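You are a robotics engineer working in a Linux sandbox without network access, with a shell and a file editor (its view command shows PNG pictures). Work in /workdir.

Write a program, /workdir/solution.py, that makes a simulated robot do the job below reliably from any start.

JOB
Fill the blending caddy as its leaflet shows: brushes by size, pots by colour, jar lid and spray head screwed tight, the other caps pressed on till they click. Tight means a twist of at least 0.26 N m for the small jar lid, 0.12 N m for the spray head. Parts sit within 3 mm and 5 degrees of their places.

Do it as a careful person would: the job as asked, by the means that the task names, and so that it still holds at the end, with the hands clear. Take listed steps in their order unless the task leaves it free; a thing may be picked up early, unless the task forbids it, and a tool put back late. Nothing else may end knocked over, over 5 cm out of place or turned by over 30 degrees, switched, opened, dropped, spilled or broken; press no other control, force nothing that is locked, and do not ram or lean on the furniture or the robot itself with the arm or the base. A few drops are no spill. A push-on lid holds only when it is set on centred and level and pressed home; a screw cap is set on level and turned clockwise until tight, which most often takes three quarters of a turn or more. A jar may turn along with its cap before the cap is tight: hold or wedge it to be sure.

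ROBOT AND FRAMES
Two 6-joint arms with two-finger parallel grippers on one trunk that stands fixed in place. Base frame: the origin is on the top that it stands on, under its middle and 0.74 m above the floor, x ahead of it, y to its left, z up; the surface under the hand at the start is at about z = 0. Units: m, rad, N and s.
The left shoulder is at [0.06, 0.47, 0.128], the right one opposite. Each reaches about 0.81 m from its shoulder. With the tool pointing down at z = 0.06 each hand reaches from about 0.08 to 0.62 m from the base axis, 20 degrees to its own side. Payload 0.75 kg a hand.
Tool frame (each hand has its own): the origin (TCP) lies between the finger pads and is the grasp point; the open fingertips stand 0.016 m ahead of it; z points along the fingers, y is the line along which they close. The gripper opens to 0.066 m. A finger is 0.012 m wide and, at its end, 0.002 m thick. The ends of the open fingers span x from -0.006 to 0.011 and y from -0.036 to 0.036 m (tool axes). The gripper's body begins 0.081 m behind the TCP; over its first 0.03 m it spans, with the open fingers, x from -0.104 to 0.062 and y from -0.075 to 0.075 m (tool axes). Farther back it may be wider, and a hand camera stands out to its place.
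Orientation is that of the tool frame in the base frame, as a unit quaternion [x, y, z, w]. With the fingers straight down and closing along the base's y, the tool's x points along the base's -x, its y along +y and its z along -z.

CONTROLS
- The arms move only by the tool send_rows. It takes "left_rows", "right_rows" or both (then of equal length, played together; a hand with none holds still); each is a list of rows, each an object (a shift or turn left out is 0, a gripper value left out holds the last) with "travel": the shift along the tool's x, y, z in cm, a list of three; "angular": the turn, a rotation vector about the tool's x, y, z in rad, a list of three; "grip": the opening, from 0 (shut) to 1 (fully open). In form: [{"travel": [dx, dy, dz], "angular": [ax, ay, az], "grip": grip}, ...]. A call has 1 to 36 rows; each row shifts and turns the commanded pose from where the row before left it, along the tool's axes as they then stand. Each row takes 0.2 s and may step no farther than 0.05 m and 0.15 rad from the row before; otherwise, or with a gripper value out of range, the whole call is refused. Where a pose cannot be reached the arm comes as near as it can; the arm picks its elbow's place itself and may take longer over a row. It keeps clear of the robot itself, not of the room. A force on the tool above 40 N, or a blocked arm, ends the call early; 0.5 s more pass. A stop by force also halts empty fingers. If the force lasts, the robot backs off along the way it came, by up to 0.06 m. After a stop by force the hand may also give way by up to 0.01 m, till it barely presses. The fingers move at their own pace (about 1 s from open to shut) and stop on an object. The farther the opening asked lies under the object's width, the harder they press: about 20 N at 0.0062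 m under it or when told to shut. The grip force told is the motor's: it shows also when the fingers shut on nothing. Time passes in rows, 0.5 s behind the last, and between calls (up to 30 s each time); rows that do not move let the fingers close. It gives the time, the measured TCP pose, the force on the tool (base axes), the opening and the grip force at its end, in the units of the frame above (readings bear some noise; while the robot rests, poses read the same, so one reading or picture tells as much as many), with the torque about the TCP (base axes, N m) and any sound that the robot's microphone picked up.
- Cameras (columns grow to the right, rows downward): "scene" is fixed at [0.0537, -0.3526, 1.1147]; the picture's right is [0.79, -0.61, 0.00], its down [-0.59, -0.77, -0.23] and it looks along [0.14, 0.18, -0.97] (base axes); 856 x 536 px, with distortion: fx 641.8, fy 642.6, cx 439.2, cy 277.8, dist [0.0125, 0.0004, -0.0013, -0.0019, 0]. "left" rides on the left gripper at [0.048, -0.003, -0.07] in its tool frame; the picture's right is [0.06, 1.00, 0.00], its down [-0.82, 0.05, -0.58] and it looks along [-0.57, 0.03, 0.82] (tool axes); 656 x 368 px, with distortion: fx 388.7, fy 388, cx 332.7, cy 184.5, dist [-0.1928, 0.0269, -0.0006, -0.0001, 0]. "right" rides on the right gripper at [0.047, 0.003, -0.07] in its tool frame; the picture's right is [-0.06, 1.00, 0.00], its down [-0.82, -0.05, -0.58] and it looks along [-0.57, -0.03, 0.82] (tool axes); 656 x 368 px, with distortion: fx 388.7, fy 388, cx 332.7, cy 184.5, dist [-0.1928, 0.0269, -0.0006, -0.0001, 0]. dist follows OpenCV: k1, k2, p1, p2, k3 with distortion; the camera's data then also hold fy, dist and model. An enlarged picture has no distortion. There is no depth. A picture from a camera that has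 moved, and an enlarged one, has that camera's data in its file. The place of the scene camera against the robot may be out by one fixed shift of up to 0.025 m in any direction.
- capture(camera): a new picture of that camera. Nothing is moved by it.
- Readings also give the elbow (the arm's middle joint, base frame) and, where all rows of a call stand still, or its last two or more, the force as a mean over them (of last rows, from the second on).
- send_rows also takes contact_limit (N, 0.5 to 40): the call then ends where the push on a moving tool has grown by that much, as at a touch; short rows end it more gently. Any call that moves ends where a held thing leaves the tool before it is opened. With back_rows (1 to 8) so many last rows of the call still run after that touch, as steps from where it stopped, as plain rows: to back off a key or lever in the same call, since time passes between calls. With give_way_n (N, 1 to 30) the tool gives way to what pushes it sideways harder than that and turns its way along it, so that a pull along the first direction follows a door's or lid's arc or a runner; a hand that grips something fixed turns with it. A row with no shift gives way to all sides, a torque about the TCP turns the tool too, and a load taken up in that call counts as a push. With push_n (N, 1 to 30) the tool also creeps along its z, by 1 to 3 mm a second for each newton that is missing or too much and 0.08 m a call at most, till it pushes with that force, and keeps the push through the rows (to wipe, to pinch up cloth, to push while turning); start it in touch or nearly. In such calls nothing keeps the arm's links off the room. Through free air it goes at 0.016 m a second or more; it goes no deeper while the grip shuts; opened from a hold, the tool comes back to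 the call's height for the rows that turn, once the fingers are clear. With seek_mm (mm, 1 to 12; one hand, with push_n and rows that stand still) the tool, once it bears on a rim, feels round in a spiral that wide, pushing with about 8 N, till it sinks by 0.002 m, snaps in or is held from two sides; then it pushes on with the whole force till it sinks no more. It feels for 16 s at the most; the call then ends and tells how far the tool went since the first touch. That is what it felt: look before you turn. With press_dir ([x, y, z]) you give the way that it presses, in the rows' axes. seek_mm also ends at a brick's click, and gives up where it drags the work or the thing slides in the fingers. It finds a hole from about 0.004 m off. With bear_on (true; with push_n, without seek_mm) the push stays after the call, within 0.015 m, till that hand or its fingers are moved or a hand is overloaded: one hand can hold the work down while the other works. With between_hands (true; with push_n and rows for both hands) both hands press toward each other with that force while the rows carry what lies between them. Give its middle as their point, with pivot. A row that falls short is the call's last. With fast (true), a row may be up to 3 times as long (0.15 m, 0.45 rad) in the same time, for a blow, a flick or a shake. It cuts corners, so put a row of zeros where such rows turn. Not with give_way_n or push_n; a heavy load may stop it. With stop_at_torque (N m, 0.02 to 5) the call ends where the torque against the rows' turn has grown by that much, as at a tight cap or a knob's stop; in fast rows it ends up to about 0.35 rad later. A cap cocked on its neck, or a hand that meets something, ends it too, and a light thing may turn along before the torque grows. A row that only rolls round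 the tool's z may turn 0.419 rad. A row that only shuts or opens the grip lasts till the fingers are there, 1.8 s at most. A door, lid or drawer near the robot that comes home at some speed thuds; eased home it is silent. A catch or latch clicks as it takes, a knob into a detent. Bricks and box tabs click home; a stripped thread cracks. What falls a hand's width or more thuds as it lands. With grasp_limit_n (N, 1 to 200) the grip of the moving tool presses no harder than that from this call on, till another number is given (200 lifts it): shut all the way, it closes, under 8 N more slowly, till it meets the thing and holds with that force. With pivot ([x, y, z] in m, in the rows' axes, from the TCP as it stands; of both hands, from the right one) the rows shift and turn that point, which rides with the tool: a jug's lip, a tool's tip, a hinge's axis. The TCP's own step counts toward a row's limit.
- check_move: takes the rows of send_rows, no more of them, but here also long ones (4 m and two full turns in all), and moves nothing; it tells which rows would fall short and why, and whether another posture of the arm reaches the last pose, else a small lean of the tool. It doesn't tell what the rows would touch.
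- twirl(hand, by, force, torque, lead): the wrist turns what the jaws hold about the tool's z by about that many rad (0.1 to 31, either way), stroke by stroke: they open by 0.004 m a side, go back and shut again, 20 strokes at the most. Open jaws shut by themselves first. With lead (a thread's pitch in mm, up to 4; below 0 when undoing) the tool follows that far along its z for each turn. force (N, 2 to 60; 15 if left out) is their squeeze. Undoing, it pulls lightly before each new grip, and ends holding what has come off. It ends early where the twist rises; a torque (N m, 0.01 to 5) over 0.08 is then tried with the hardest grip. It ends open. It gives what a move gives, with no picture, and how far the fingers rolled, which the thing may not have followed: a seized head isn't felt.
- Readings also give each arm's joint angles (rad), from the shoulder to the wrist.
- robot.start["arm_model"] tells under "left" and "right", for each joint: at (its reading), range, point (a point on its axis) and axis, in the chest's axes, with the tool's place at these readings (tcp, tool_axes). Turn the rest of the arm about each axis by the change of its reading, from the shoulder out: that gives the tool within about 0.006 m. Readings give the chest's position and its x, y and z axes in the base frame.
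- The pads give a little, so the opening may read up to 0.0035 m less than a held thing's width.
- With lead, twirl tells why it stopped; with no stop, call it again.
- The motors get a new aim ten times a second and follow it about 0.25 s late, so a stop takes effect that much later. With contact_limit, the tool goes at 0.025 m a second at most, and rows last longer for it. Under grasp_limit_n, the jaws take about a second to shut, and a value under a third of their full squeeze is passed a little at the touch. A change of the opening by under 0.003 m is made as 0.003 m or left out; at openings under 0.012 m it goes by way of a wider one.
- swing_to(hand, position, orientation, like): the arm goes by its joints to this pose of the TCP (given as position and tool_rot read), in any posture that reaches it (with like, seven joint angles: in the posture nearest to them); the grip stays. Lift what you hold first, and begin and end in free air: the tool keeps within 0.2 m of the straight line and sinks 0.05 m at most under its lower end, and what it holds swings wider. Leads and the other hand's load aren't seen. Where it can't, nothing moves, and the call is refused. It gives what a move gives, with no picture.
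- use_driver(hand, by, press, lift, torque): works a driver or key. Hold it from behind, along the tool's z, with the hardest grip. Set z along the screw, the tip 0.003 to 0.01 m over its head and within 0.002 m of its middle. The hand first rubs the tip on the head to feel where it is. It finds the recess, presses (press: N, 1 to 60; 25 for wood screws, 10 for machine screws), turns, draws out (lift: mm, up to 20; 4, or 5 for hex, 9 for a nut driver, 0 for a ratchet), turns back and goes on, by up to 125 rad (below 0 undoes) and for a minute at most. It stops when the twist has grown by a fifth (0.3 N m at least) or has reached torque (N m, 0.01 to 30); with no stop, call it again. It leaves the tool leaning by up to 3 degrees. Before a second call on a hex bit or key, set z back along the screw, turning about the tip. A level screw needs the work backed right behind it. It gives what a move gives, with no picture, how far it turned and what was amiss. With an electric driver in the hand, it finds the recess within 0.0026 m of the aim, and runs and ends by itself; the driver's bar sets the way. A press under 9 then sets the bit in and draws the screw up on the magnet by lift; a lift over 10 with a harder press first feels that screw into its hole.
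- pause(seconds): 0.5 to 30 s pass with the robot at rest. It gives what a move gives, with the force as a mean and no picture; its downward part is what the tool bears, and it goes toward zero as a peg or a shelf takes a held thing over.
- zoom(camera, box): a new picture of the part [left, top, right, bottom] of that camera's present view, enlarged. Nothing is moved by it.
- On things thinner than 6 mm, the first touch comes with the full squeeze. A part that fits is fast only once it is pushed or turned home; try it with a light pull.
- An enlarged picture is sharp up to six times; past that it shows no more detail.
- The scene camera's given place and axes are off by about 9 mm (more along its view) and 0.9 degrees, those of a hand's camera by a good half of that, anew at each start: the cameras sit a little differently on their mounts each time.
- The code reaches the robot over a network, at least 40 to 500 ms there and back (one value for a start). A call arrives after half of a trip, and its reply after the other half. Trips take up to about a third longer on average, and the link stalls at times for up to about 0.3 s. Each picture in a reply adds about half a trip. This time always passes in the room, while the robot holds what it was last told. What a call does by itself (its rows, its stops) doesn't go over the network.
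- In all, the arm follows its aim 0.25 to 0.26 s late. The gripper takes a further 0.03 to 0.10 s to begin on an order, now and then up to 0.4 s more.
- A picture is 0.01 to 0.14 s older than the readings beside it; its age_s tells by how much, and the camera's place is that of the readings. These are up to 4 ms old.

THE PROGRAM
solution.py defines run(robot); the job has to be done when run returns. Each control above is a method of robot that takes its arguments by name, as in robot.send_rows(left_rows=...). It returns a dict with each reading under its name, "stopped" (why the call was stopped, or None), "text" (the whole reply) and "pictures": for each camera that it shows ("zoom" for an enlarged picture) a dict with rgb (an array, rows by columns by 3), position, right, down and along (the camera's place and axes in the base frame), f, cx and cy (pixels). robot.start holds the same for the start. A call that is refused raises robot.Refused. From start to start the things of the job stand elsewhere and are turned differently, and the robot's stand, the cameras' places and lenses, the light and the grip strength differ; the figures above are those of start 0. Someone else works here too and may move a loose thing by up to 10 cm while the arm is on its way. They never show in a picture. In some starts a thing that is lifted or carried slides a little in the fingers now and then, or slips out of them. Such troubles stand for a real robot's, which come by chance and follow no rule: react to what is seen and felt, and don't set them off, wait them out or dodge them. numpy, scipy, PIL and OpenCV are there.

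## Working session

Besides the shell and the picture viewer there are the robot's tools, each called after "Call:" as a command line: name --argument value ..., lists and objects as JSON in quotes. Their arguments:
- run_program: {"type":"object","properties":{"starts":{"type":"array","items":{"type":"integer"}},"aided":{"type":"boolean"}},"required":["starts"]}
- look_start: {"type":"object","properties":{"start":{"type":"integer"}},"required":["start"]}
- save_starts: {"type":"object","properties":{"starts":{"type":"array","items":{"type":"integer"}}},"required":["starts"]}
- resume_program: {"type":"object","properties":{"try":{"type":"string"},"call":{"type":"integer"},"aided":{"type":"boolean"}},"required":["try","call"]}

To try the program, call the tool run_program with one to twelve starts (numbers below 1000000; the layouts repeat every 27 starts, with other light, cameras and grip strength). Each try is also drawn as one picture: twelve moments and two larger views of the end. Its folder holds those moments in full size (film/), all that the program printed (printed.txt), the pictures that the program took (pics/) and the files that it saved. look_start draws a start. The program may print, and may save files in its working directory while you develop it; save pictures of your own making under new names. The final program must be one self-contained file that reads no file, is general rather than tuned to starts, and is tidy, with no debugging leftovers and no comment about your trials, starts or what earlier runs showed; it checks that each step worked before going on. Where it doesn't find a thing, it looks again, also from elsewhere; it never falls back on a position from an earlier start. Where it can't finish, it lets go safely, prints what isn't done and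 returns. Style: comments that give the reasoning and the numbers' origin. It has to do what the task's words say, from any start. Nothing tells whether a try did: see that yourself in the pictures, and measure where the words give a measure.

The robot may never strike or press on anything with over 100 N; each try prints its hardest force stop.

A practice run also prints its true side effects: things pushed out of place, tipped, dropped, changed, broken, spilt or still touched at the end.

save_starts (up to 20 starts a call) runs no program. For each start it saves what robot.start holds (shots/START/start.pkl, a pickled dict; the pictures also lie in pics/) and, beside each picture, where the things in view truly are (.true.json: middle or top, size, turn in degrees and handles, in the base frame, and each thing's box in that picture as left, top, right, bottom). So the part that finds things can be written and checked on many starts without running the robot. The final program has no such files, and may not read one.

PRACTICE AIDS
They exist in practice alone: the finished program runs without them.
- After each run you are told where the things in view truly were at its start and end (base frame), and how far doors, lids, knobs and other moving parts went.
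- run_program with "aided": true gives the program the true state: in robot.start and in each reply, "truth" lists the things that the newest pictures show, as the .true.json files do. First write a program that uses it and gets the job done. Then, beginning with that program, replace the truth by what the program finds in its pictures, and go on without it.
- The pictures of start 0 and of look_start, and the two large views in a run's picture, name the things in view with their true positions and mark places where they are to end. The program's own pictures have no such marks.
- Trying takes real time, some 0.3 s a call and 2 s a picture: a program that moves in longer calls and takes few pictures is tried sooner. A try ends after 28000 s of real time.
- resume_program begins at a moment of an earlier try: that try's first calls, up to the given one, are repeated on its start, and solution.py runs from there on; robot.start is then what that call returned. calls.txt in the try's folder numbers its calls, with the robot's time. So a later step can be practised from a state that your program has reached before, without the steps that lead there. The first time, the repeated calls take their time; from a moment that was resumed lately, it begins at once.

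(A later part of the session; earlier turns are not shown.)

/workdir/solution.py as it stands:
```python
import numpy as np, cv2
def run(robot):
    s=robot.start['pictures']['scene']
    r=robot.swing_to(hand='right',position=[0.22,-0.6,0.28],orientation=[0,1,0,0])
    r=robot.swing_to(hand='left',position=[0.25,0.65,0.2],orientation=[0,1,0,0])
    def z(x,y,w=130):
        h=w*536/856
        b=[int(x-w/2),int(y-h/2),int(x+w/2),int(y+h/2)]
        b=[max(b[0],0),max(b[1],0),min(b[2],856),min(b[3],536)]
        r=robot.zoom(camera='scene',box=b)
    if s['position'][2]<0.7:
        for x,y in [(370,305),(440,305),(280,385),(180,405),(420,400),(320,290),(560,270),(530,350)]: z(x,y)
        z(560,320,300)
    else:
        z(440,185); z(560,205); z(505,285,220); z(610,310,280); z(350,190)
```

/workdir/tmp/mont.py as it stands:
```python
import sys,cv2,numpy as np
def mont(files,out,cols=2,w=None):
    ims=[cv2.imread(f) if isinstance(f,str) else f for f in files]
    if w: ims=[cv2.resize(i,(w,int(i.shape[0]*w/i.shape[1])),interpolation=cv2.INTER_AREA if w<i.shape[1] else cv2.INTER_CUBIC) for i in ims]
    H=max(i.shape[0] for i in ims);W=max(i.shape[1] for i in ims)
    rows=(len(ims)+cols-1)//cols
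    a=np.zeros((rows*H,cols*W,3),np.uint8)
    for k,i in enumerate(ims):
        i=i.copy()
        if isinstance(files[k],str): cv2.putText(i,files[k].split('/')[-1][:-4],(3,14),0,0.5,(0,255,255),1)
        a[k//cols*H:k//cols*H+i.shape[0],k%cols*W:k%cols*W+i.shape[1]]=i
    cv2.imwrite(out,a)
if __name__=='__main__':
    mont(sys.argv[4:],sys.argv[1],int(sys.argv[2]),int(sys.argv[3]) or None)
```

View /workdir/tmp/a.png

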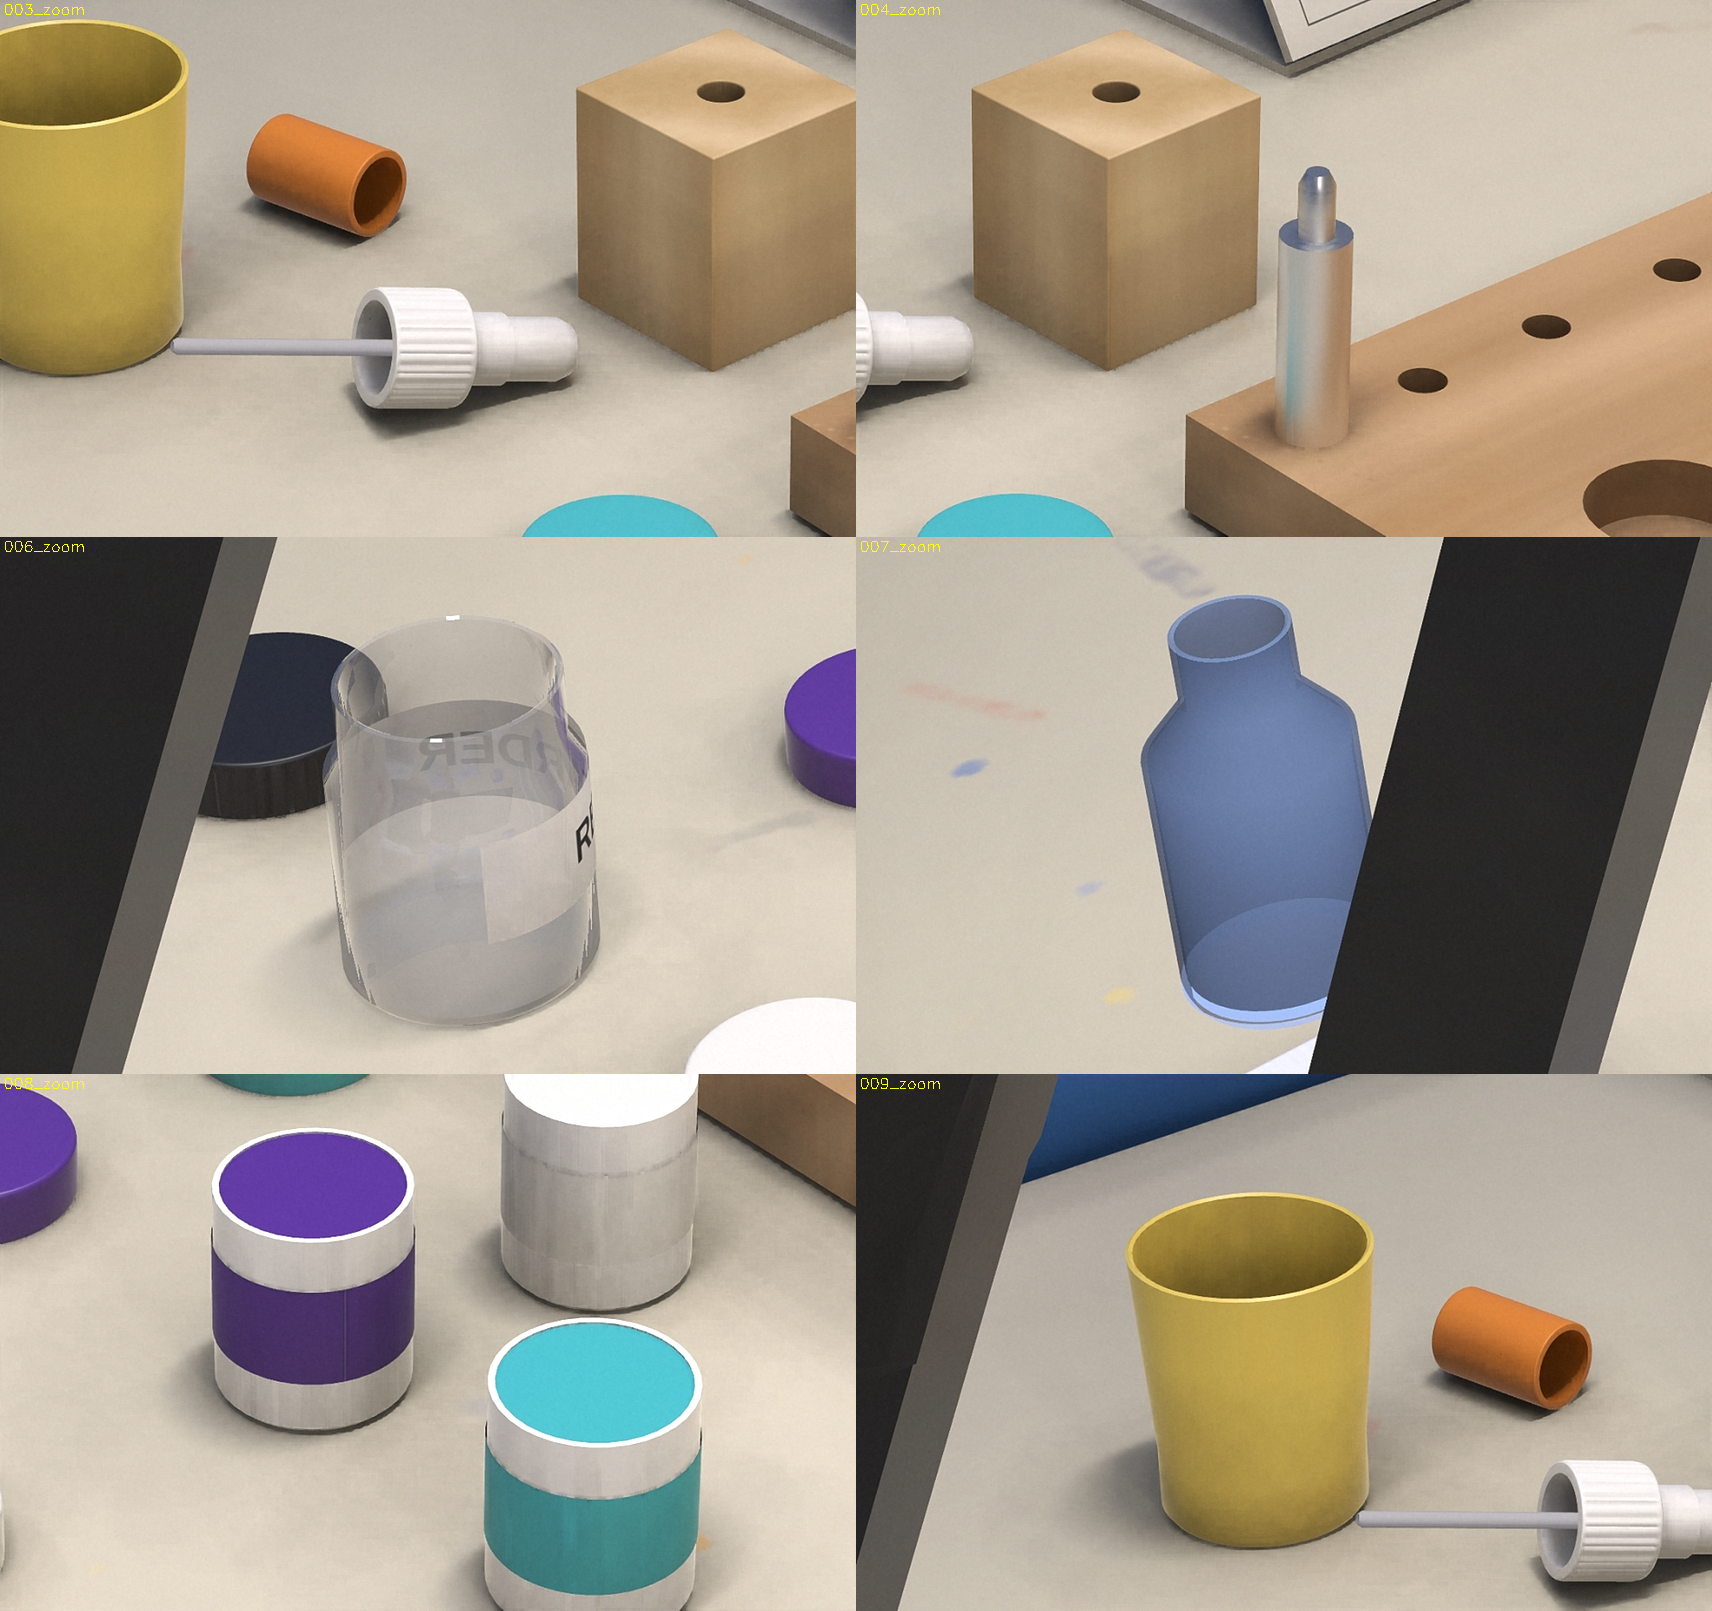

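```bash
cd /workdir; cat > tmp/u.py <<'E'
import json,cv2,numpy as np
from scipy.spatial.transform import Rotation as Ro
from scipy.optimize import least_squares
np.set_printoptions(precision=4,suppress=True,linewidth=200)
def load(f):
    p=json.load(open(f[:-4]+'.json')); p['rgb']=cv2.imread(f)[:,:,::-1].copy()
    R=np.array([p['right'],p['down'],p['along']]).T
    u,s,vt=np.linalg.svd(R); p['R']=u@vt; p['t']=np.array(p['position']); return p
def proj(p,X):
    d=(np.asarray(X)-p['t'])@p['R']; return np.stack([p['cx']+p['f']*d[...,0]/d[...,2],p['cy']+p['f']*d[...,1]/d[...,2]],-1)
def back(p,uv,z):
    uv=np.asarray(uv,float); d=np.stack([(uv[...,0]-p['cx'])/p['f'],(uv[...,1]-p['cy'])/p['f'],np.ones(uv.shape[:-1])],-1)@p['R'].T
    return p['t']+d*((z-p['t'][2])/d[...,2])[...,None]
E
python3 - <<'E'
import sys; sys.path.insert(0,'tmp')
from u import *
p=load('runs/005_start4/pics/013_zoom.png')
pts={'c_fl':(131,344),'c_fr':(653,503),'c_br':(744,177),'white':(231,314),'teal':(347,349),'blue':(465,384),'purple':(585,420),'bottle':(288,207),'jar':(444,253),'cup':(603,299),'s1':(321,91),'s2':(386,110),'s3':(457,130),'s4':(541,154),'s5':(639,182),'p1':(266,77),'p2':(707,201)}
P={k:back(p,v,0.024) for k,v in pts.items()}
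ex=P['c_fr']-P['c_fl']; print(np.linalg.norm(ex), np.linalg.norm(P['c_br']-P['c_fr'])); ex/=np.linalg.norm(ex); ey=np.array([-ex[1],ex[0],0])
c=(P['c_fl']+P['c_br'])/2; print(c,ex)
for k,v in P.items(): print(k,round((v-c)@ex*1000,1),round((v-c)@ey*1000,1))
p=load('runs/007_start7/pics/004_zoom.png'); 
# heights at the corner and the post
def height(p,foot,top,z0):
    X=back(p,foot,z0); zs=np.linspace(0,0.12,1201); U=proj(p,np.c_[np.full(1201,X[0]),np.full(1201,X[1]),zs]); return zs[np.argmin(abs(U[:,1]-top[1]))], p['f']/((X-p['t'])@p['R'])[2]/1000
print('caddy h',height(p,(1185-856,508),(1186-856,414),0))
print('post',height(p,(1313-856,429),(1316-856,233),0.022),height(p,(1313-856,429),(1316-856,172),0.022))
print('block',height(p,(1108-856,370),(1109-856,158),0))
E
P=runs/007_start6/pics;  python3 tmp/mont.py tmp/a.png 2 0 $(ls $P/*zoom.png | head -4)
```

```text
0.2847779414336411 0.18974133082390918
[ 0.2948 -0.164   0.024 ] [ 0.0245 -0.9997  0.    ]
c_fl -142.1 -94.9
c_fr 142.7 -94.9
c_br 142.1 94.9
white -97.6 -63.3
teal -32.7 -63.4
blue 32.2 -63.1
purple 97.4 -63.1
bottle -89.0 3.7
jar -0.4 3.5
cup 88.1 3.9
s1 -94.5 74.9
s2 -56.5 74.7
s3 -15.4 74.8
s4 32.7 74.8
s5 88.3 74.9
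p1 -126.5 73.9
p2 126.5 75.1
caddy h (np.float64(0.0232), np.float64(4.692116486940226))
post (np.float64(0.06889999999999999), np.float64(4.755052342265269)) (np.float64(0.0831), np.float64(4.755052342265269))
block (np.float64(0.053599999999999995), np.float64(4.464774948666806))
```

View /workdir/tmp/a.png

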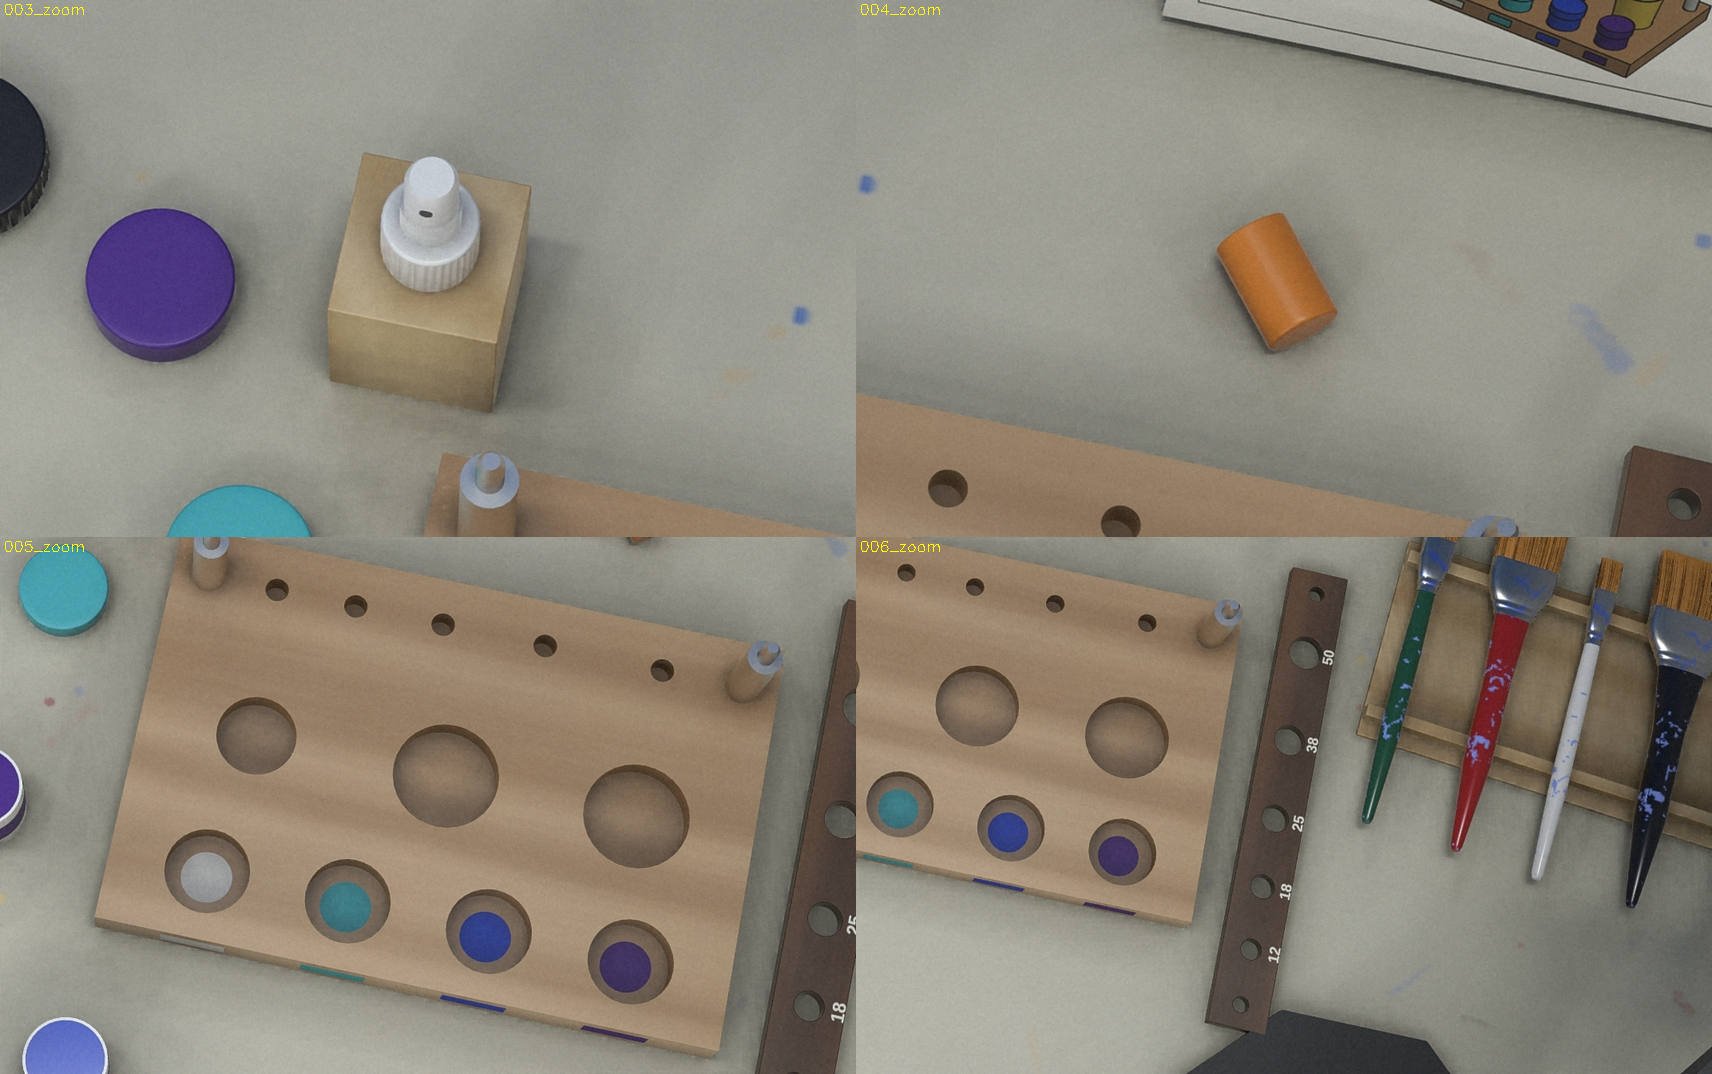

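```bash
cd /workdir; python3 - <<'E'
import sys,pickle; sys.path.insert(0,'tmp')
from u import *
for s in (0,1,2):
  d=pickle.load(open(f'shots/{s}/start.pkl','rb'))
  for h in ('left','right'):
    m=d['arm_model'][h]
    # move to zero
    at=np.array(m['at']);P=np.array(m['point']);A=np.array(m['axis'],float);tcp=np.array(m['tcp']);T=np.array(m['tool_axes']).T
    for j in (0,1,3,4,5,6):
        R=Ro.from_rotvec(-at[j]*A[j]/np.linalg.norm(A[j])).as_matrix()
        for k in range(j+1,7): P[k]=P[j]+R@(P[k]-P[j]); A[k]=R@A[k]
        tcp=P[j]+R@(tcp-P[j]); T=R@T
    print(s,h); print(np.c_[P,A][[0,1,3,4,5,6]].round(4).tolist()); print(tcp,T.T.round(3).tolist())
    p=d['pictures'][h]; Rt=Ro.from_quat(d[h+'_tool_rot']).as_matrix()
    print('cam',Rt.T@(p['position']-d[h+'_position']),Rt.T@p['right'],Rt.T@p['along'],p['f'],p['cx'],p['cy'],p['dist'])
E
```

```text
0 left
[[0.06, 0.47, -0.048, 0.0, 0.0, -1.0], [0.06, 0.47, 0.0, -0.0, 1.0, 0.0], [0.1195, 0.47, 0.3, -0.0, 1.0, 0.0], [0.1196, 0.47, 0.5, -0.0, 0.0, -0.9999], [0.1196, 0.47, 0.6, 0.0, 1.0, 0.0], [0.1195, 0.47, 0.7048, 0.0, 0.0, -1.0]]
[0.1195 0.4701 0.7998] [[1.0, -0.001, 0.001], [0.001, 1.0, -0.0], [-0.001, -0.0, 1.0]]
cam [ 0.0474 -0.0023 -0.0687] [ 0.06    0.9982 -0.0005] [-0.5737  0.0349  0.8184] 388.7 332.7 184.5 [-0.1928  0.0269 -0.0006 -0.0001  0.    ]
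0 right
[[0.06, -0.47, -0.048, 0.0, 0.0, 1.0], [0.06, -0.47, 0.0, 0.0001, 1.0, 0.0], [0.1196, -0.47, 0.3, 0.0001, 1.0, 0.0], [0.1196, -0.47, 0.5, 0.0001, 0.0001, 1.0], [0.1196, -0.47, 0.6, 0.0001, 1.0, -0.0], [0.1196, -0.47, 0.7047, 0.0, 0.0001, 1.0]]
[ 0.1196 -0.47    0.7997] [[1.0, 0.001, 0.001], [-0.001, 1.0, -0.0], [-0.001, 0.0, 1.0]]
cam [ 0.0472  0.0031 -0.0695] [-0.0577  0.9984  0.0002] [-0.5743 -0.0334  0.818 ] 388.7 332.7 184.5 [-0.1928  0.0269 -0.0006 -0.0001  0.    ]
1 left
[[0.06, 0.47, -0.048, 0.0, 0.0, -1.0], [0.06, 0.47, 0.0, 0.0, 1.0, 0.0], [0.1195, 0.47, 0.3001, 0.0, 1.0, 0.0], [0.1196, 0.47, 0.5002, 0.0001, -0.0001, -1.0], [0.1195, 0.47, 0.6002, -0.0, 1.0, -0.0], [0.1196, 0.47, 0.7049, 0.0002, 0.0, -1.0]]
[0.1195 0.4701 0.7999] [[1.0, -0.001, 0.001], [0.001, 1.0, -0.0], [-0.001, -0.0, 1.0]]
cam [ 0.0469 -0.0034 -0.0694] [ 0.0587  0.9983 -0.0009] [-0.5742  0.0346  0.8179] 388.7 332.7 184.5 [-0.1928  0.0269 -0.0006 -0.0001  0.    ]
1 right
[[0.06, -0.47, -0.048, 0.0, 0.0, 1.0], [0.06, -0.47, 0.0, 0.0001, 1.0, 0.0], [0.1195, -0.47, 0.3, 0.0001, 1.0, 0.0], [0.1195, -0.47, 0.5, 0.0001, 0.0001, 1.0], [0.1195, -0.47, 0.6, 0.0002, 1.0, -0.0001], [0.1195, -0.47, 0.7049, 0.0002, 0.0001, 1.0]]
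[ 0.1194 -0.47    0.7998] [[1.0, 0.001, 0.001], [-0.001, 1.0, -0.0], [-0.001, 0.0, 1.0]]
cam [ 0.047   0.0031 -0.0695] [-0.0624  0.9981 -0.0016] [-0.5739 -0.0346  0.8182] 388.7 332.7 184.5 [-0.1928  0.0269 -0.0006 -0.0001  0.    ]
2 left
[[0.06, 0.47, -0.048, 0.0, 0.0, -1.0], [0.06, 0.47, 0.0, -0.0, 1.0, 0.0], [0.1196, 0.47, 0.3, -0.0, 1.0, -0.0], [0.1195, 0.4699, 0.4999, -0.0, 0.0, -1.0], [0.1195, 0.47, 0.6, -0.0001, 1.0, -0.0], [0.1196, 0.47, 0.7048, -0.0001, 0.0, -1.0]]
[0.1195 0.4699 0.7998] [[1.0, -0.001, 0.001], [0.001, 1.0, -0.0], [-0.001, -0.0, 1.0]]
cam [ 0.0478 -0.0026 -0.0691] [0.0612 0.9981 0.0014] [-0.5746  0.0341  0.8177] 388.7 332.7 184.5 [-0.1928  0.0269 -0.0006 -0.0001  0.    ]
2 right
[[0.06, -0.47, -0.048, 0.0, 0.0, 1.0], [0.06, -0.47, 0.0, 0.0, 1.0, 0.0], [0.1196, -0.47, 0.3001, 0.0, 1.0, 0.0], [0.1196, -0.47, 0.5001, -0.0001, 0.0001, 1.0], [0.1196, -0.47, 0.6, 0.0001, 1.0, -0.0001], [0.1196, -0.47, 0.7047, -0.0, 0.0001, 1.0]]
[ 0.1194 -0.4699  0.7997] [[1.0, 0.001, 0.001], [-0.001, 1.0, -0.0], [-0.001, 0.0, 1.0]]
cam [ 0.0473  0.0027 -0.0696] [-0.0582  0.9983  0.0016] [-0.5736 -0.0349  0.8184] 388.7 332.7 184.5 [-0.1928  0.0269 -0.0006 -0.0001  0.    ]
```

```bash
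cd /workdir; cat > tmp/kin.py <<'E'
import numpy as np
from scipy.spatial.transform import Rotation as Ro
def Rz(a): c,s=np.cos(a),np.sin(a); return np.array([[c,-s,0],[s,c,0],[0,0,1.]])
def Ry(a): c,s=np.cos(a),np.sin(a); return np.array([[c,0,s],[0,1,0],[-s,0,c]])
def Rx(a): c,s=np.cos(a),np.sin(a); return np.array([[1,0,0],[0,c,-s],[0,s,c]])
SH={'left':np.array([.06,.47,.128]),'right':np.array([.06,-.47,.128])}
UP=np.array([.05955,0,.3]); FORE=.3; HAND=.1997
R0=Ro.from_rotvec([0,-0.0008,-0.0008]).as_matrix()
LO=np.array([-3.054,-1.815,.035,-3.054,-1.832,-3.054]);HI=np.array([3.054,1.221,3.106,3.054,2.199,3.054])
def fk(h,q,full=False):
    R1=Rz(q[0]); e=SH[h]+R1@Ry(q[1])@UP; R3=R1@Ry(q[1]+q[2]); w=e+R3[:,2]*FORE
    R4=R3@Rz(q[3]); R=R4@Ry(q[4])@Rz(q[5]); p=w+R[:,2]*HAND
    if full: return p,R@R0,np.array([SH[h],SH[h],e,w,w,w]),np.array([[0,0,1.],R1[:,1],R1[:,1],R3[:,2],R4[:,1],R[:,2]])
    return p,R@R0
def ik(h,p,R,flip=False):
    R=R@R0.T
    w=p-R[:,2]*HAND-SH[h]; q1=np.arctan2(w[1],w[0]); r=np.hypot(w[0],w[1]); L=np.hypot(UP[0],UP[2]); b=np.arctan2(UP[0],UP[2])
    c=(r*r+w[2]**2-L*L-FORE**2)/(2*L*FORE)
    if abs(c)>1: return None
    a=np.arccos(c); q2=np.arctan2(r,w[2])-np.arctan2(FORE*np.sin(a),L+FORE*c)-b; q3=a+b
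    M=(Rz(q1)@Ry(q2+q3)).T@R; s=-1 if flip else 1
    q=np.array([q1,q2,q3,np.arctan2(s*M[1,2],s*M[0,2]),s*np.arccos(np.clip(M[2,2],-1,1)),np.arctan2(s*M[2,1],-s*M[2,0])])
    return q if np.all(q>LO)and np.all(q<HI) else None
def qread(h,r):
    q=np.array(r[h+'_joint angles'])[[0,1,3,4,5,6]]
    return q*np.array([-1,1,1,-1,1,-1]) if h=='left' else q
def q7(h,q):
    q=q*np.array([-1,1,1,-1,1,-1]) if h=='left' else q
    return [float(v) for v in (q[0],q[1],0,q[2],q[3],q[4],q[5])]
E
(cat tmp/kin.py; cat <<'E'
import pickle
def run(robot):
    c=np.array(robot.start['truth'][0]['centre']); c[2]=0.024
    rng=np.random.default_rng(int(abs(robot.start['pictures']['scene']['f'])*10)); log=[]
    park={'right':[0.22,-0.6,0.28],'left':[0.25,0.5,0.25]}
    for h,o,n in (('right','left',70),('left','right',30)):
        robot.swing_to(hand=o,position=park[o],orientation=[0,1,0,0])
        k=0
        while k<n:
            R=Ro.from_rotvec(np.r_[rng.normal(size=2)*0.45,0]).as_matrix()@Rz(rng.uniform(-np.pi,np.pi))@Ry(np.pi)
            al=R@np.array([-.574,0,.818])
            if al[2]>-0.6: continue
            cam=c+np.r_[rng.normal(size=2)*0.03,0]-al*rng.uniform(0.22,0.42); p=cam-R@np.array([.047,0,-.07])
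            q=ik(h,p,R)
            if q is None or p[2]<0.15 or p[0]>0.42 or np.hypot(p[0],p[1])<0.18 or q[2]<0.45 or abs(q[3])>1.6: continue
            if (p+R@np.array([-.1,0,-.1]))[0]>0.48 or (p+R@np.array([-.1,0,-.1]))[2]<0.15: continue
            try: r=robot.swing_to(hand=h,position=p.tolist(),orientation=Ro.from_matrix(R).as_quat().tolist(),like=q7(h,q))
            except robot.Refused as e: print(e); k+=0.2; continue
            r=robot.pause(seconds=0.7)
            pic=robot.capture(camera=h)['pictures'][h]
            r.pop('truth',None)
            log.append(dict(h=h,cmd=(p,R),r=r,pic=pic)); k+=1
    pickle.dump((robot.start['truth'][0],log),open('cal.pkl','wb'))
E
) > solution.py
```

```text
(no output)
```

Call:
run_program --starts '[2,25]' --aided true

```text
start 2: the program ran to its end; ended at 418 s after 302 calls; force stops 0; side effects: none; picture: runs/008_start2/film.png
truly, at the start (base frame, m): blending caddy middle [0.295, -0.12, 0.045], turned -90.0 degrees; white paint pot middle [0.278, 0.084, 0.022], turned -91.0 degrees; teal paint pot middle [0.107, 0.133, 0.022], turned -99.0 degrees; blue paint pot middle [0.193, 0.101, 0.022], turned 59.0 degrees; purple paint pot middle [0.284, 0.147, 0.022], turned -96.0 degrees; small mist bottle middle [0.516, 0.252, 0.037], turned 174.0 degrees; small retarder jar middle [0.425, 0.217, 0.031], turned -115.0 degrees; rinse cup middle [0.096, -0.084, 0.033], turned -145.0 degrees; brush bridge middle [0.328, -0.305, 0.005], turned -1.0 degrees; white blending brush middle [0.367, -0.462, 0.018], turned 93.0 degrees; green blending brush middle [0.364, -0.36, 0.019], turned 93.0 degrees; blue blending brush middle [0.376, -0.569, 0.02], turned 93.0 degrees; red blending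 brush middle [0.371, -0.412, 0.021], turned 93.0 degrees; black blending brush middle [0.379, -0.516, 0.021], turned 93.0 degrees; white pot lid middle [0.333, 0.248, 0.006], turned -109.0 degrees; teal pot lid middle [0.376, 0.068, 0.006], turned -98.0 degrees
truly, at the end (base frame, m): blending caddy middle [0.295, -0.12, 0.045], turned -90.0 degrees; white paint pot middle [0.278, 0.084, 0.022], turned -91.0 degrees; teal paint pot middle [0.107, 0.133, 0.022], turned -99.0 degrees; blue paint pot middle [0.193, 0.101, 0.022], turned 59.0 degrees; purple paint pot middle [0.284, 0.147, 0.022], turned -96.0 degrees; small mist bottle middle [0.516, 0.252, 0.037], turned 174.0 degrees; small retarder jar middle [0.425, 0.217, 0.031], turned -115.0 degrees; rinse cup middle [0.096, -0.084, 0.033], turned -145.0 degrees; brush bridge middle [0.328, -0.305, 0.005], turned -1.0 degrees; white blending brush middle [0.367, -0.462, 0.018], turned 93.0 degrees; green blending brush middle [0.364, -0.36, 0.019], turned 93.0 degrees; blue blending brush middle [0.376, -0.569, 0.02], turned 93.0 degrees; red blending brush middle [0.371, -0.412, 0.021], turned 93.0 degrees; black blending brush middle [0.379, -0.516, 0.021], turned 93.0 degrees; white pot lid middle [0.333, 0.248, 0.006], turned -109.0 degrees; teal pot lid middle [0.376, 0.068, 0.006], turned -98.0 degrees

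start 25: the program ran to its end; ended at 365 s after 302 calls; force stops 1, the hardest at 40 N; side effects: none; picture: runs/008_start25/film.png
truly, at the start (base frame, m): blending caddy middle [0.295, -0.12, 0.045], turned -90.0 degrees; white paint pot middle [0.14, -0.031, 0.022], turned 23.0 degrees; teal paint pot middle [0.056, 0.089, 0.022], turned 160.0 degrees; blue paint pot middle [0.141, 0.085, 0.022], turned -98.0 degrees; purple paint pot middle [0.221, 0.108, 0.022], turned 170.0 degrees; small mist bottle middle [0.559, 0.152, 0.037], turned -12.0 degrees; small retarder jar middle [0.352, 0.212, 0.031], turned -75.0 degrees; rinse cup middle [0.537, 0.28, 0.033], turned -119.0 degrees; brush bridge middle [0.345, -0.308, 0.005], turned 0.0 degrees; white blending brush middle [0.292, -0.468, 0.018], turned 83.0 degrees; green blending brush middle [0.305, -0.366, 0.019], turned 83.0 degrees; blue blending brush middle [0.282, -0.574, 0.02], turned 83.0 degrees; red blending brush middle [0.304, -0.419, 0.021], turned 83.0 degrees; black blending brush middle [0.294, -0.522, 0.021], turned 83.0 degrees; white pot lid middle [0.257, 0.183, 0.006], turned 51.0 degrees; teal pot lid middle [0.314, 0.074, 0.006], turned 161.0 degrees
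truly, at the end (base frame, m): blending caddy middle [0.295, -0.12, 0.045], turned -90.0 degrees; white paint pot middle [0.14, -0.031, 0.022], turned 23.0 degrees; teal paint pot middle [0.056, 0.089, 0.022], turned 160.0 degrees; purple paint pot middle [0.221, 0.108, 0.022], turned 170.0 degrees; small mist bottle middle [0.559, 0.152, 0.037], turned -12.0 degrees; small retarder jar middle [0.352, 0.212, 0.031], turned -75.0 degrees; rinse cup middle [0.537, 0.28, 0.033], turned -119.0 degrees; brush bridge middle [0.345, -0.308, 0.005], turned 0.0 degrees; white blending brush middle [0.292, -0.468, 0.018], turned 83.0 degrees; green blending brush middle [0.305, -0.366, 0.019], turned 83.0 degrees; blue blending brush middle [0.282, -0.574, 0.02], turned 83.0 degrees; red blending brush middle [0.304, -0.419, 0.021], turned 83.0 degrees; black blending brush middle [0.294, -0.522, 0.021], turned 83.0 degrees; white pot lid middle [0.257, 0.183, 0.006], turned 51.0 degrees; teal pot lid middle [0.314, 0.074, 0.006], turned 161.0 degrees; blue pot lid middle [0.082, 0.168, 0.006], turned -156.0 degrees
```

```bash
cd /workdir; python3 - <<'E'
import sys,pickle; sys.path.insert(0,'tmp')
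from u import *; from kin import *; from mont import mont
for s in (2,25):
    tr,log=pickle.load(open(f'runs/008_start{s}/cal.pkl','rb'))
    E=[]
    for i,l in enumerate(log):
        h=l['h'];r=l['r'];q=qread(h,r);p,R=fk(h,q)
        e=np.array(r[h+'_position'])-l['cmd'][0]
        if np.linalg.norm(e)>0.015: print(s,i,h,e,l['cmd'][0],q,qread(h,log[i-1]['r']))
        E.append(np.r_[(p-r[h+'_position'])*1000,np.degrees(Ro.from_matrix(R.T@Ro.from_quat(r[h+'_tool_rot']).as_matrix()).as_rotvec())])
    print(np.mean(E,0),np.std(E,0))
mont([l['pic']['rgb'][:,:,::-1] for l in log[:6]+log[72:75]],'tmp/a.png',3,560)
E
```

```text
2 3 right [ 0.0047  0.0056 -0.016 ] [ 0.277  -0.3386  0.269 ] [ 0.543 -0.394  1.885  0.014  1.541 -1.018] [ 1.342  0.014  1.513 -0.197  1.717  0.852]
2 7 right [ 0.0156  0.0395 -0.0211] [ 0.0923 -0.294   0.2189] [ 1.297 -0.386  2.063  0.061  1.566  0.85 ] [ 0.382 -0.03   1.808  0.81   1.477  0.988]
2 45 right [ 0.0022  0.0104 -0.0178] [ 0.11   -0.2497  0.2764] [ 2.119 -0.613  2.306 -0.974  1.524 -1.306] [1.208 0.206 1.485 0.019 1.592 1.335]
2 47 right [ 0.0246  0.0072 -0.0433] [ 0.1711 -0.1429  0.3045] [ 1.398 -0.38   2.012 -0.492  0.937 -2.332] [1.101 0.141 1.45  0.131 1.744 0.806]
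2 63 right [ 0.0003 -0.0018 -0.0151] [ 0.266  -0.1191  0.2499] [ 0.969 -0.185  1.857  0.175  0.932  2.71 ] [ 0.845 -0.049  1.874  0.339  1.396  0.304]
2 73 left [ 0.0004 -0.001  -0.0172] [0.2636 0.0812 0.2804] [-1.25   0.147  1.319  0.36   1.501  1.148] [-0.768  0.36   1.398 -0.463  1.499  0.574]
2 74 left [-0.0014 -0.0027 -0.0148] [ 0.1835 -0.0153  0.2825] [-1.204 -0.023  1.74  -0.572  0.595 -1.843] [-1.25   0.147  1.319  0.36   1.501  1.148]
2 76 left [ 0.002   0.0004 -0.0239] [ 0.3399 -0.0512  0.1908] [-1.089  0.639  0.86   0.045  1.304  2.464] [-0.799  0.745  0.635 -0.401  1.986  0.419]
2 79 left [ 0.0018 -0.001  -0.0162] [ 0.1945 -0.0312  0.2178] [-1.246  0.052  1.953 -1.127  0.173 -1.511] [-0.906  0.478  1.021  0.065  1.326  1.304]
2 83 left [-0.0016 -0.0034 -0.0208] [ 0.2775 -0.0605  0.2532] [-1.288  0.346  1.243  0.372  0.939  2.461] [-1.403  0.75   0.744  0.319  1.759 -0.042]
2 87 left [-0.0002 -0.0025 -0.0151] [0.3602 0.0639 0.2864] [-0.719  0.009  1.778 -1.075  0.674 -2.159] [-1.616  0.407  1.504  1.21   0.698  2.152]
2 89 left [ 0.0019  0.0002 -0.0181] [0.2901 0.0102 0.188 ] [-1.185  0.449  1.155  0.215  1.391  0.819] [-1.031  0.712  0.77  -0.571  1.653 -0.707]
2 91 left [-0.0025 -0.0043 -0.0228] [ 0.1585 -0.1249  0.2688] [-1.461  0.459  1.009  0.176  1.019 -2.594] [-1.466  0.67   0.864  0.182  1.269 -2.346]
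2 92 left [ 0.0003 -0.0029 -0.019 ] [0.363  0.0843 0.2577] [-0.897  0.38   1.018 -0.026  1.592  1.353] [-1.461  0.459  1.009  0.176  1.019 -2.594]
2 94 left [ 0.003   0.0012 -0.0182] [ 0.2004 -0.0441  0.1781] [-1.255  0.251  1.587 -0.176  0.721 -2.103] [-0.944  0.51   0.895 -0.075  1.744  0.77 ]
2 96 left [ 0.0023  0.0011 -0.0237] [ 0.2682 -0.1062  0.1761] [-1.143  0.48   1.314 -0.384  0.674 -2.218] [-1.075  0.541  1.068  0.03   1.22   1.869]
2 98 left [-0.0018 -0.0016 -0.015 ] [0.2596 0.0485 0.2035] [-1.21   0.229  1.428  0.187  1.281  0.243] [-1.557  0.539  1.194  0.972  1.211  1.211]
[ 0.0118 -0.0229  0.0426  0.0082 -0.      0.0575] [0.269  0.2345 0.3401 0.0634 0.0563 0.0819]
25 3 right [ 0.0015  0.0064 -0.0185] [ 0.3285 -0.302   0.244 ] [ 0.588 -0.37   2.002 -0.024  1.126 -1.688] [1.038 0.483 1.08  0.14  1.557 2.553]
25 4 right [ 0.139  -0.1775  0.0606] [ 0.1915 -0.115   0.165 ] [ 0.59  -0.368  2.004 -0.017  1.114 -1.511] [ 0.588 -0.37   2.002 -0.024  1.126 -1.688]
25 13 right [ 0.0216 -0.0069 -0.0007] [ 0.2203 -0.2807  0.173 ] [ 0.553 -0.375  2.169  0.316  1.295 -0.508] [ 0.175  0.143  1.559  0.288  1.81  -1.126]
25 14 right [ 0.0533 -0.0567  0.0044] [ 0.1821 -0.2237  0.1601] [ 0.642 -0.358  2.169  0.246  1.278 -0.412] [ 0.553 -0.375  2.169  0.316  1.295 -0.508]
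25 16 right [0.0379 0.0306 0.0145] [ 0.264  -0.3689  0.2141] [ 0.475 -0.401  1.981  0.033  1.372 -1.517] [ 1.162  0.515  1.023 -0.459  1.883 -1.735]
25 20 right [ 0.0071  0.0126 -0.0045] [ 0.173  -0.2507  0.2335] [ 1.347 -0.372  1.981 -0.339  1.503 -0.442] [ 1.833 -0.248  1.904 -0.953  1.6   -1.41 ]
25 22 right [ 0.0021  0.0075 -0.0135] [ 0.3701 -0.1959  0.3477] [ 0.953  0.435  0.677 -0.585  2.164 -1.616] [1.169 0.539 0.581 0.065 1.801 2.583]
25 28 right [ 0.0116 -0.0076 -0.0184] [ 0.2094 -0.2438  0.1687] [ 1.103 -0.368  2.236 -0.255  1.117 -0.283] [ 0.583  0.044  1.857  0.372  1.52  -0.161]
25 40 right [-0.0002  0.0014 -0.0153] [ 0.3367 -0.091   0.2091] [0.682 0.284 1.445 0.665 1.36  2.204] [ 1.038  0.531  1.098 -0.201  1.613 -2.189]
25 45 right [0.0142 0.044  0.0158] [ 0.1959 -0.2855  0.2015] [ 1.312 -0.374  2.053 -0.456  1.4   -0.419] [ 1.094  0.663  0.757 -0.206  1.775 -2.203]
25 47 right [0.1378 0.0214 0.045 ] [ 0.066  -0.292   0.2115] [ 1.011 -0.375  1.857 -0.079  1.655  0.082] [ 0.77  -0.251  1.71   0.03   1.752 -0.503]
25 51 right [ 0.0579 -0.1918 -0.0155] [ 0.1052 -0.1751  0.2099] [ 0.197 -0.702  2.342  0.417  1.656 -0.131] [-0.052 -0.749  2.365  0.546  1.777 -0.593]
25 52 right [-0.0258 -0.1805  0.0258] [ 0.1993 -0.1909  0.1694] [ 0.197 -0.698  2.325  0.382  1.627 -0.051] [ 0.197 -0.702  2.342  0.417  1.656 -0.131]
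25 53 right [-0.0838 -0.3019  0.0197] [ 0.2703 -0.0744  0.1775] [ 0.202 -0.658  2.286  0.337  1.618 -0.18 ] [ 0.197 -0.698  2.325  0.382  1.627 -0.051]
25 54 right [-0.0885 -0.1821 -0.1119] [ 0.2885 -0.1822  0.3252] [ 0.229 -0.59   2.201  0.367  1.644 -0.052] [ 0.202 -0.658  2.286  0.337  1.618 -0.18 ]
25 55 right [ 0.0077 -0.2581 -0.0936] [ 0.2089 -0.1067  0.3135] [ 0.234 -0.578  2.162  0.337  1.606  0.19 ] [ 0.229 -0.59   2.201  0.367  1.644 -0.052]
25 59 right [ 0.0847 -0.0158  0.0084] [ 0.1708 -0.3476  0.2242] [ 0.473 -0.401  1.958  0.03   1.66  -1.009] [ 0.225 -0.26   1.826  0.169  1.716 -1.232]
25 61 right [-0.0036 -0.1181  0.0061] [ 0.1954 -0.2098  0.1862] [ 0.271 -0.529  2.286  0.536  1.56   0.134] [-0.782 -0.941  2.66   0.969  2.175  0.19 ]
25 73 left [-0.0009 -0.0018 -0.0164] [0.3499 0.0292 0.201 ] [-0.761  0.194  1.85  -1.414  0.661 -2.08 ] [-1.403  0.6    1.028  0.445  1.52   0.185]
25 81 left [ 0.0026  0.0012 -0.0172] [ 0.3319 -0.105   0.1918] [-1.211  0.843  0.501  0.288  1.386  2.11 ] [-0.909  0.747  0.578 -0.522  1.311 -2.735]
25 84 left [ 0.0019 -0.0012 -0.0198] [0.2806 0.0246 0.2942] [-1.414  0.218  1.396  0.904  1.276  1.079] [-1.136  0.276  1.515 -0.346  1.091 -0.693]
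25 87 left [-0.0026 -0.0012 -0.0188] [ 0.2626 -0.0158  0.1813] [-1.264  0.449  1.187  0.227  1.299  1.21 ] [-1.344  0.606  0.986  0.251  1.546 -0.55 ]
25 88 left [ 0.0018 -0.0021 -0.0169] [0.3946 0.1045 0.2336] [-0.749  0.325  1.199 -0.208  1.391  1.829] [-1.264  0.449  1.187  0.227  1.299  1.21 ]
25 91 left [-0.0007 -0.0024 -0.0203] [ 0.2316 -0.055   0.2268] [-1.051  0.386  1.29  -0.693  1.1   -1.377] [-1.052  0.614  0.696  0.103  1.412  2.175]
25 93 left [ 0.0023 -0.0014 -0.018 ] [0.2889 0.0002 0.2324] [-1.251  0.314  1.283  0.396  1.185  1.18 ] [-0.993  0.737  0.635 -0.113  1.223  2.817]
25 95 left [-0.0029 -0.0011 -0.0149] [0.2748 0.0338 0.1637] [-1.279  0.157  1.782  0.597  0.759  0.606] [-1.477  0.337  1.134  0.607  1.175  2.293]
25 99 left [-0.0032 -0.0007 -0.0207] [ 0.2033 -0.0936  0.1615] [-1.415  0.386  1.517  0.49   0.576 -2.691] [-1.459  0.421  1.148  0.588  1.154  2.688]
[-0.0557  0.0159 -0.0293 -0.0082 -0.0025  0.0672] [0.3075 0.2337 0.3287 0.0675 0.0676 0.0687]
```

View /workdir/tmp/a.png

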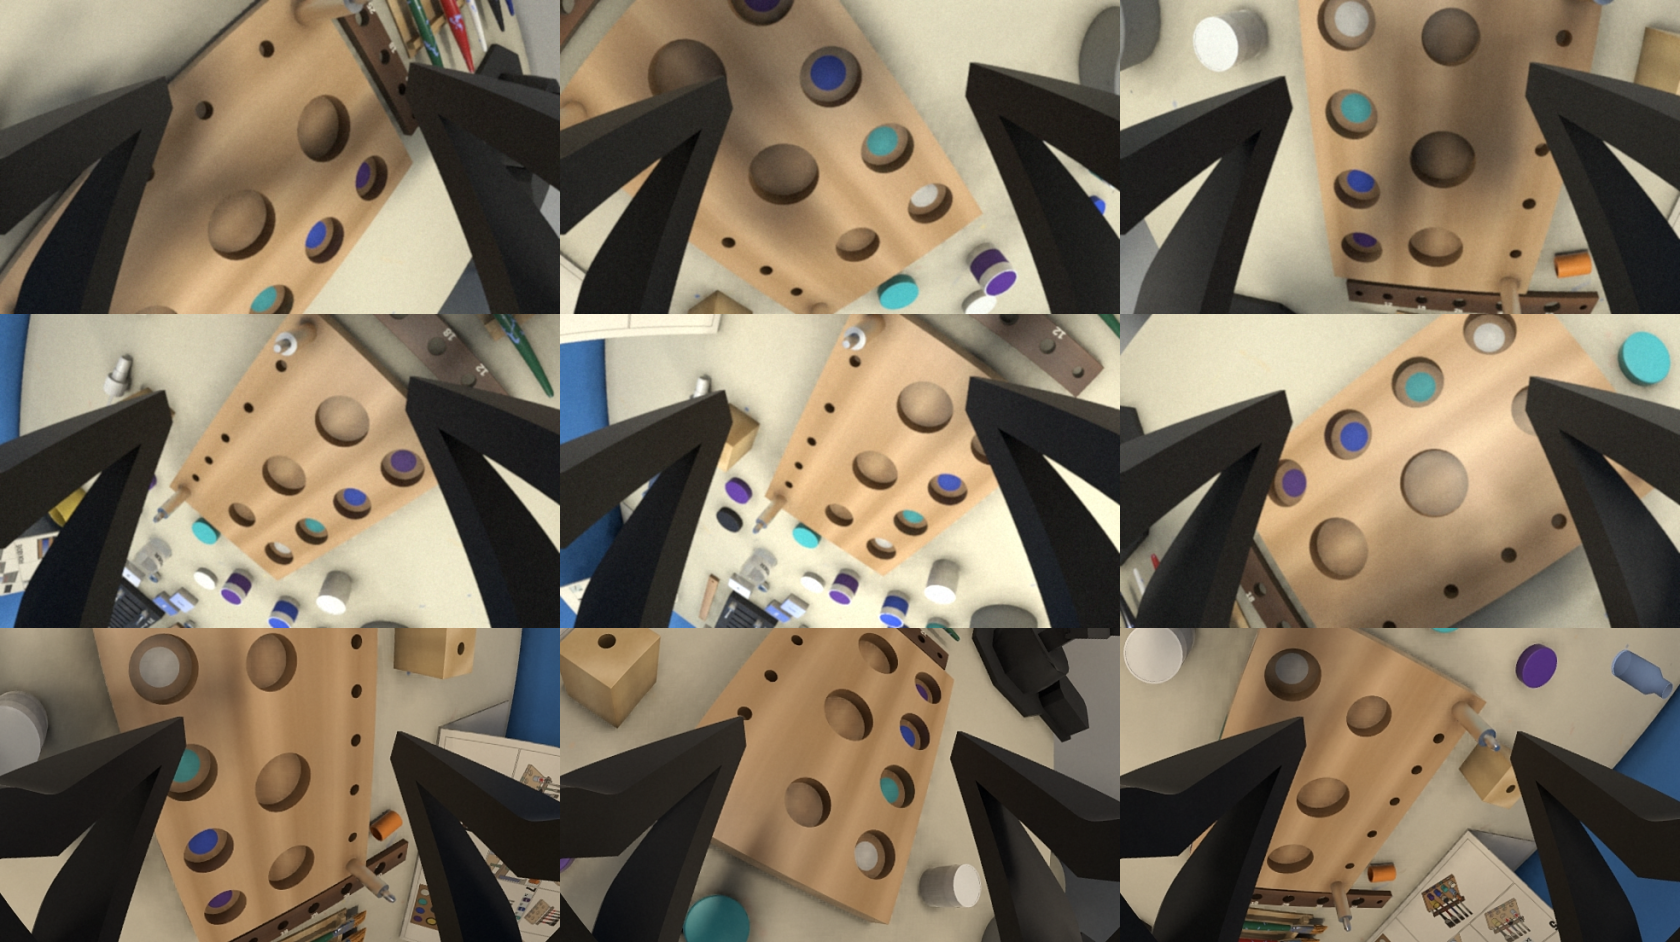

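```bash
cd /workdir; python3 - <<'E'
import sys; sys.path.insert(0,'tmp')
from u import *; from mont import mont
import glob
ims=[]
for s in range(40):
    p=load(f'shots/{s}/pics/000_scene.png')
    uv=proj(p,[0.0,-0.66,0.38])
    tr=json.load(open(f'shots/{s}/pics/000_scene.true.json'))['things']
    if 0<uv[0]<880 and 0<uv[1]<536:
        print(s,uv); im=p['rgb'][:,:,::-1].copy(); cv2.putText(im,str(s),(10,40),0,1,(0,255,255),2); ims.append(im)
mont(ims[:6],'tmp/a.png',2)
E
```

```text
1 [826.9729 160.1776]
6 [875.2483 531.8906]
9 [715.6303  79.8274]
13 [596.1723 153.0331]
14 [875.4344 202.0361]
16 [781.4204 222.8982]
18 [816.357  178.6733]
21 [828.6738 411.7388]
22 [838.2871 462.2488]
24 [807.9158 454.6801]
28 [792.6958 383.7479]
29 [842.5665 388.0348]
30 [776.5367  49.7008]
31 [842.6213 190.443 ]
32 [781.0367 162.2897]
36 [856.8834 426.3778]
37 [840.502   51.3838]
39 [840.3463  70.9038]
```

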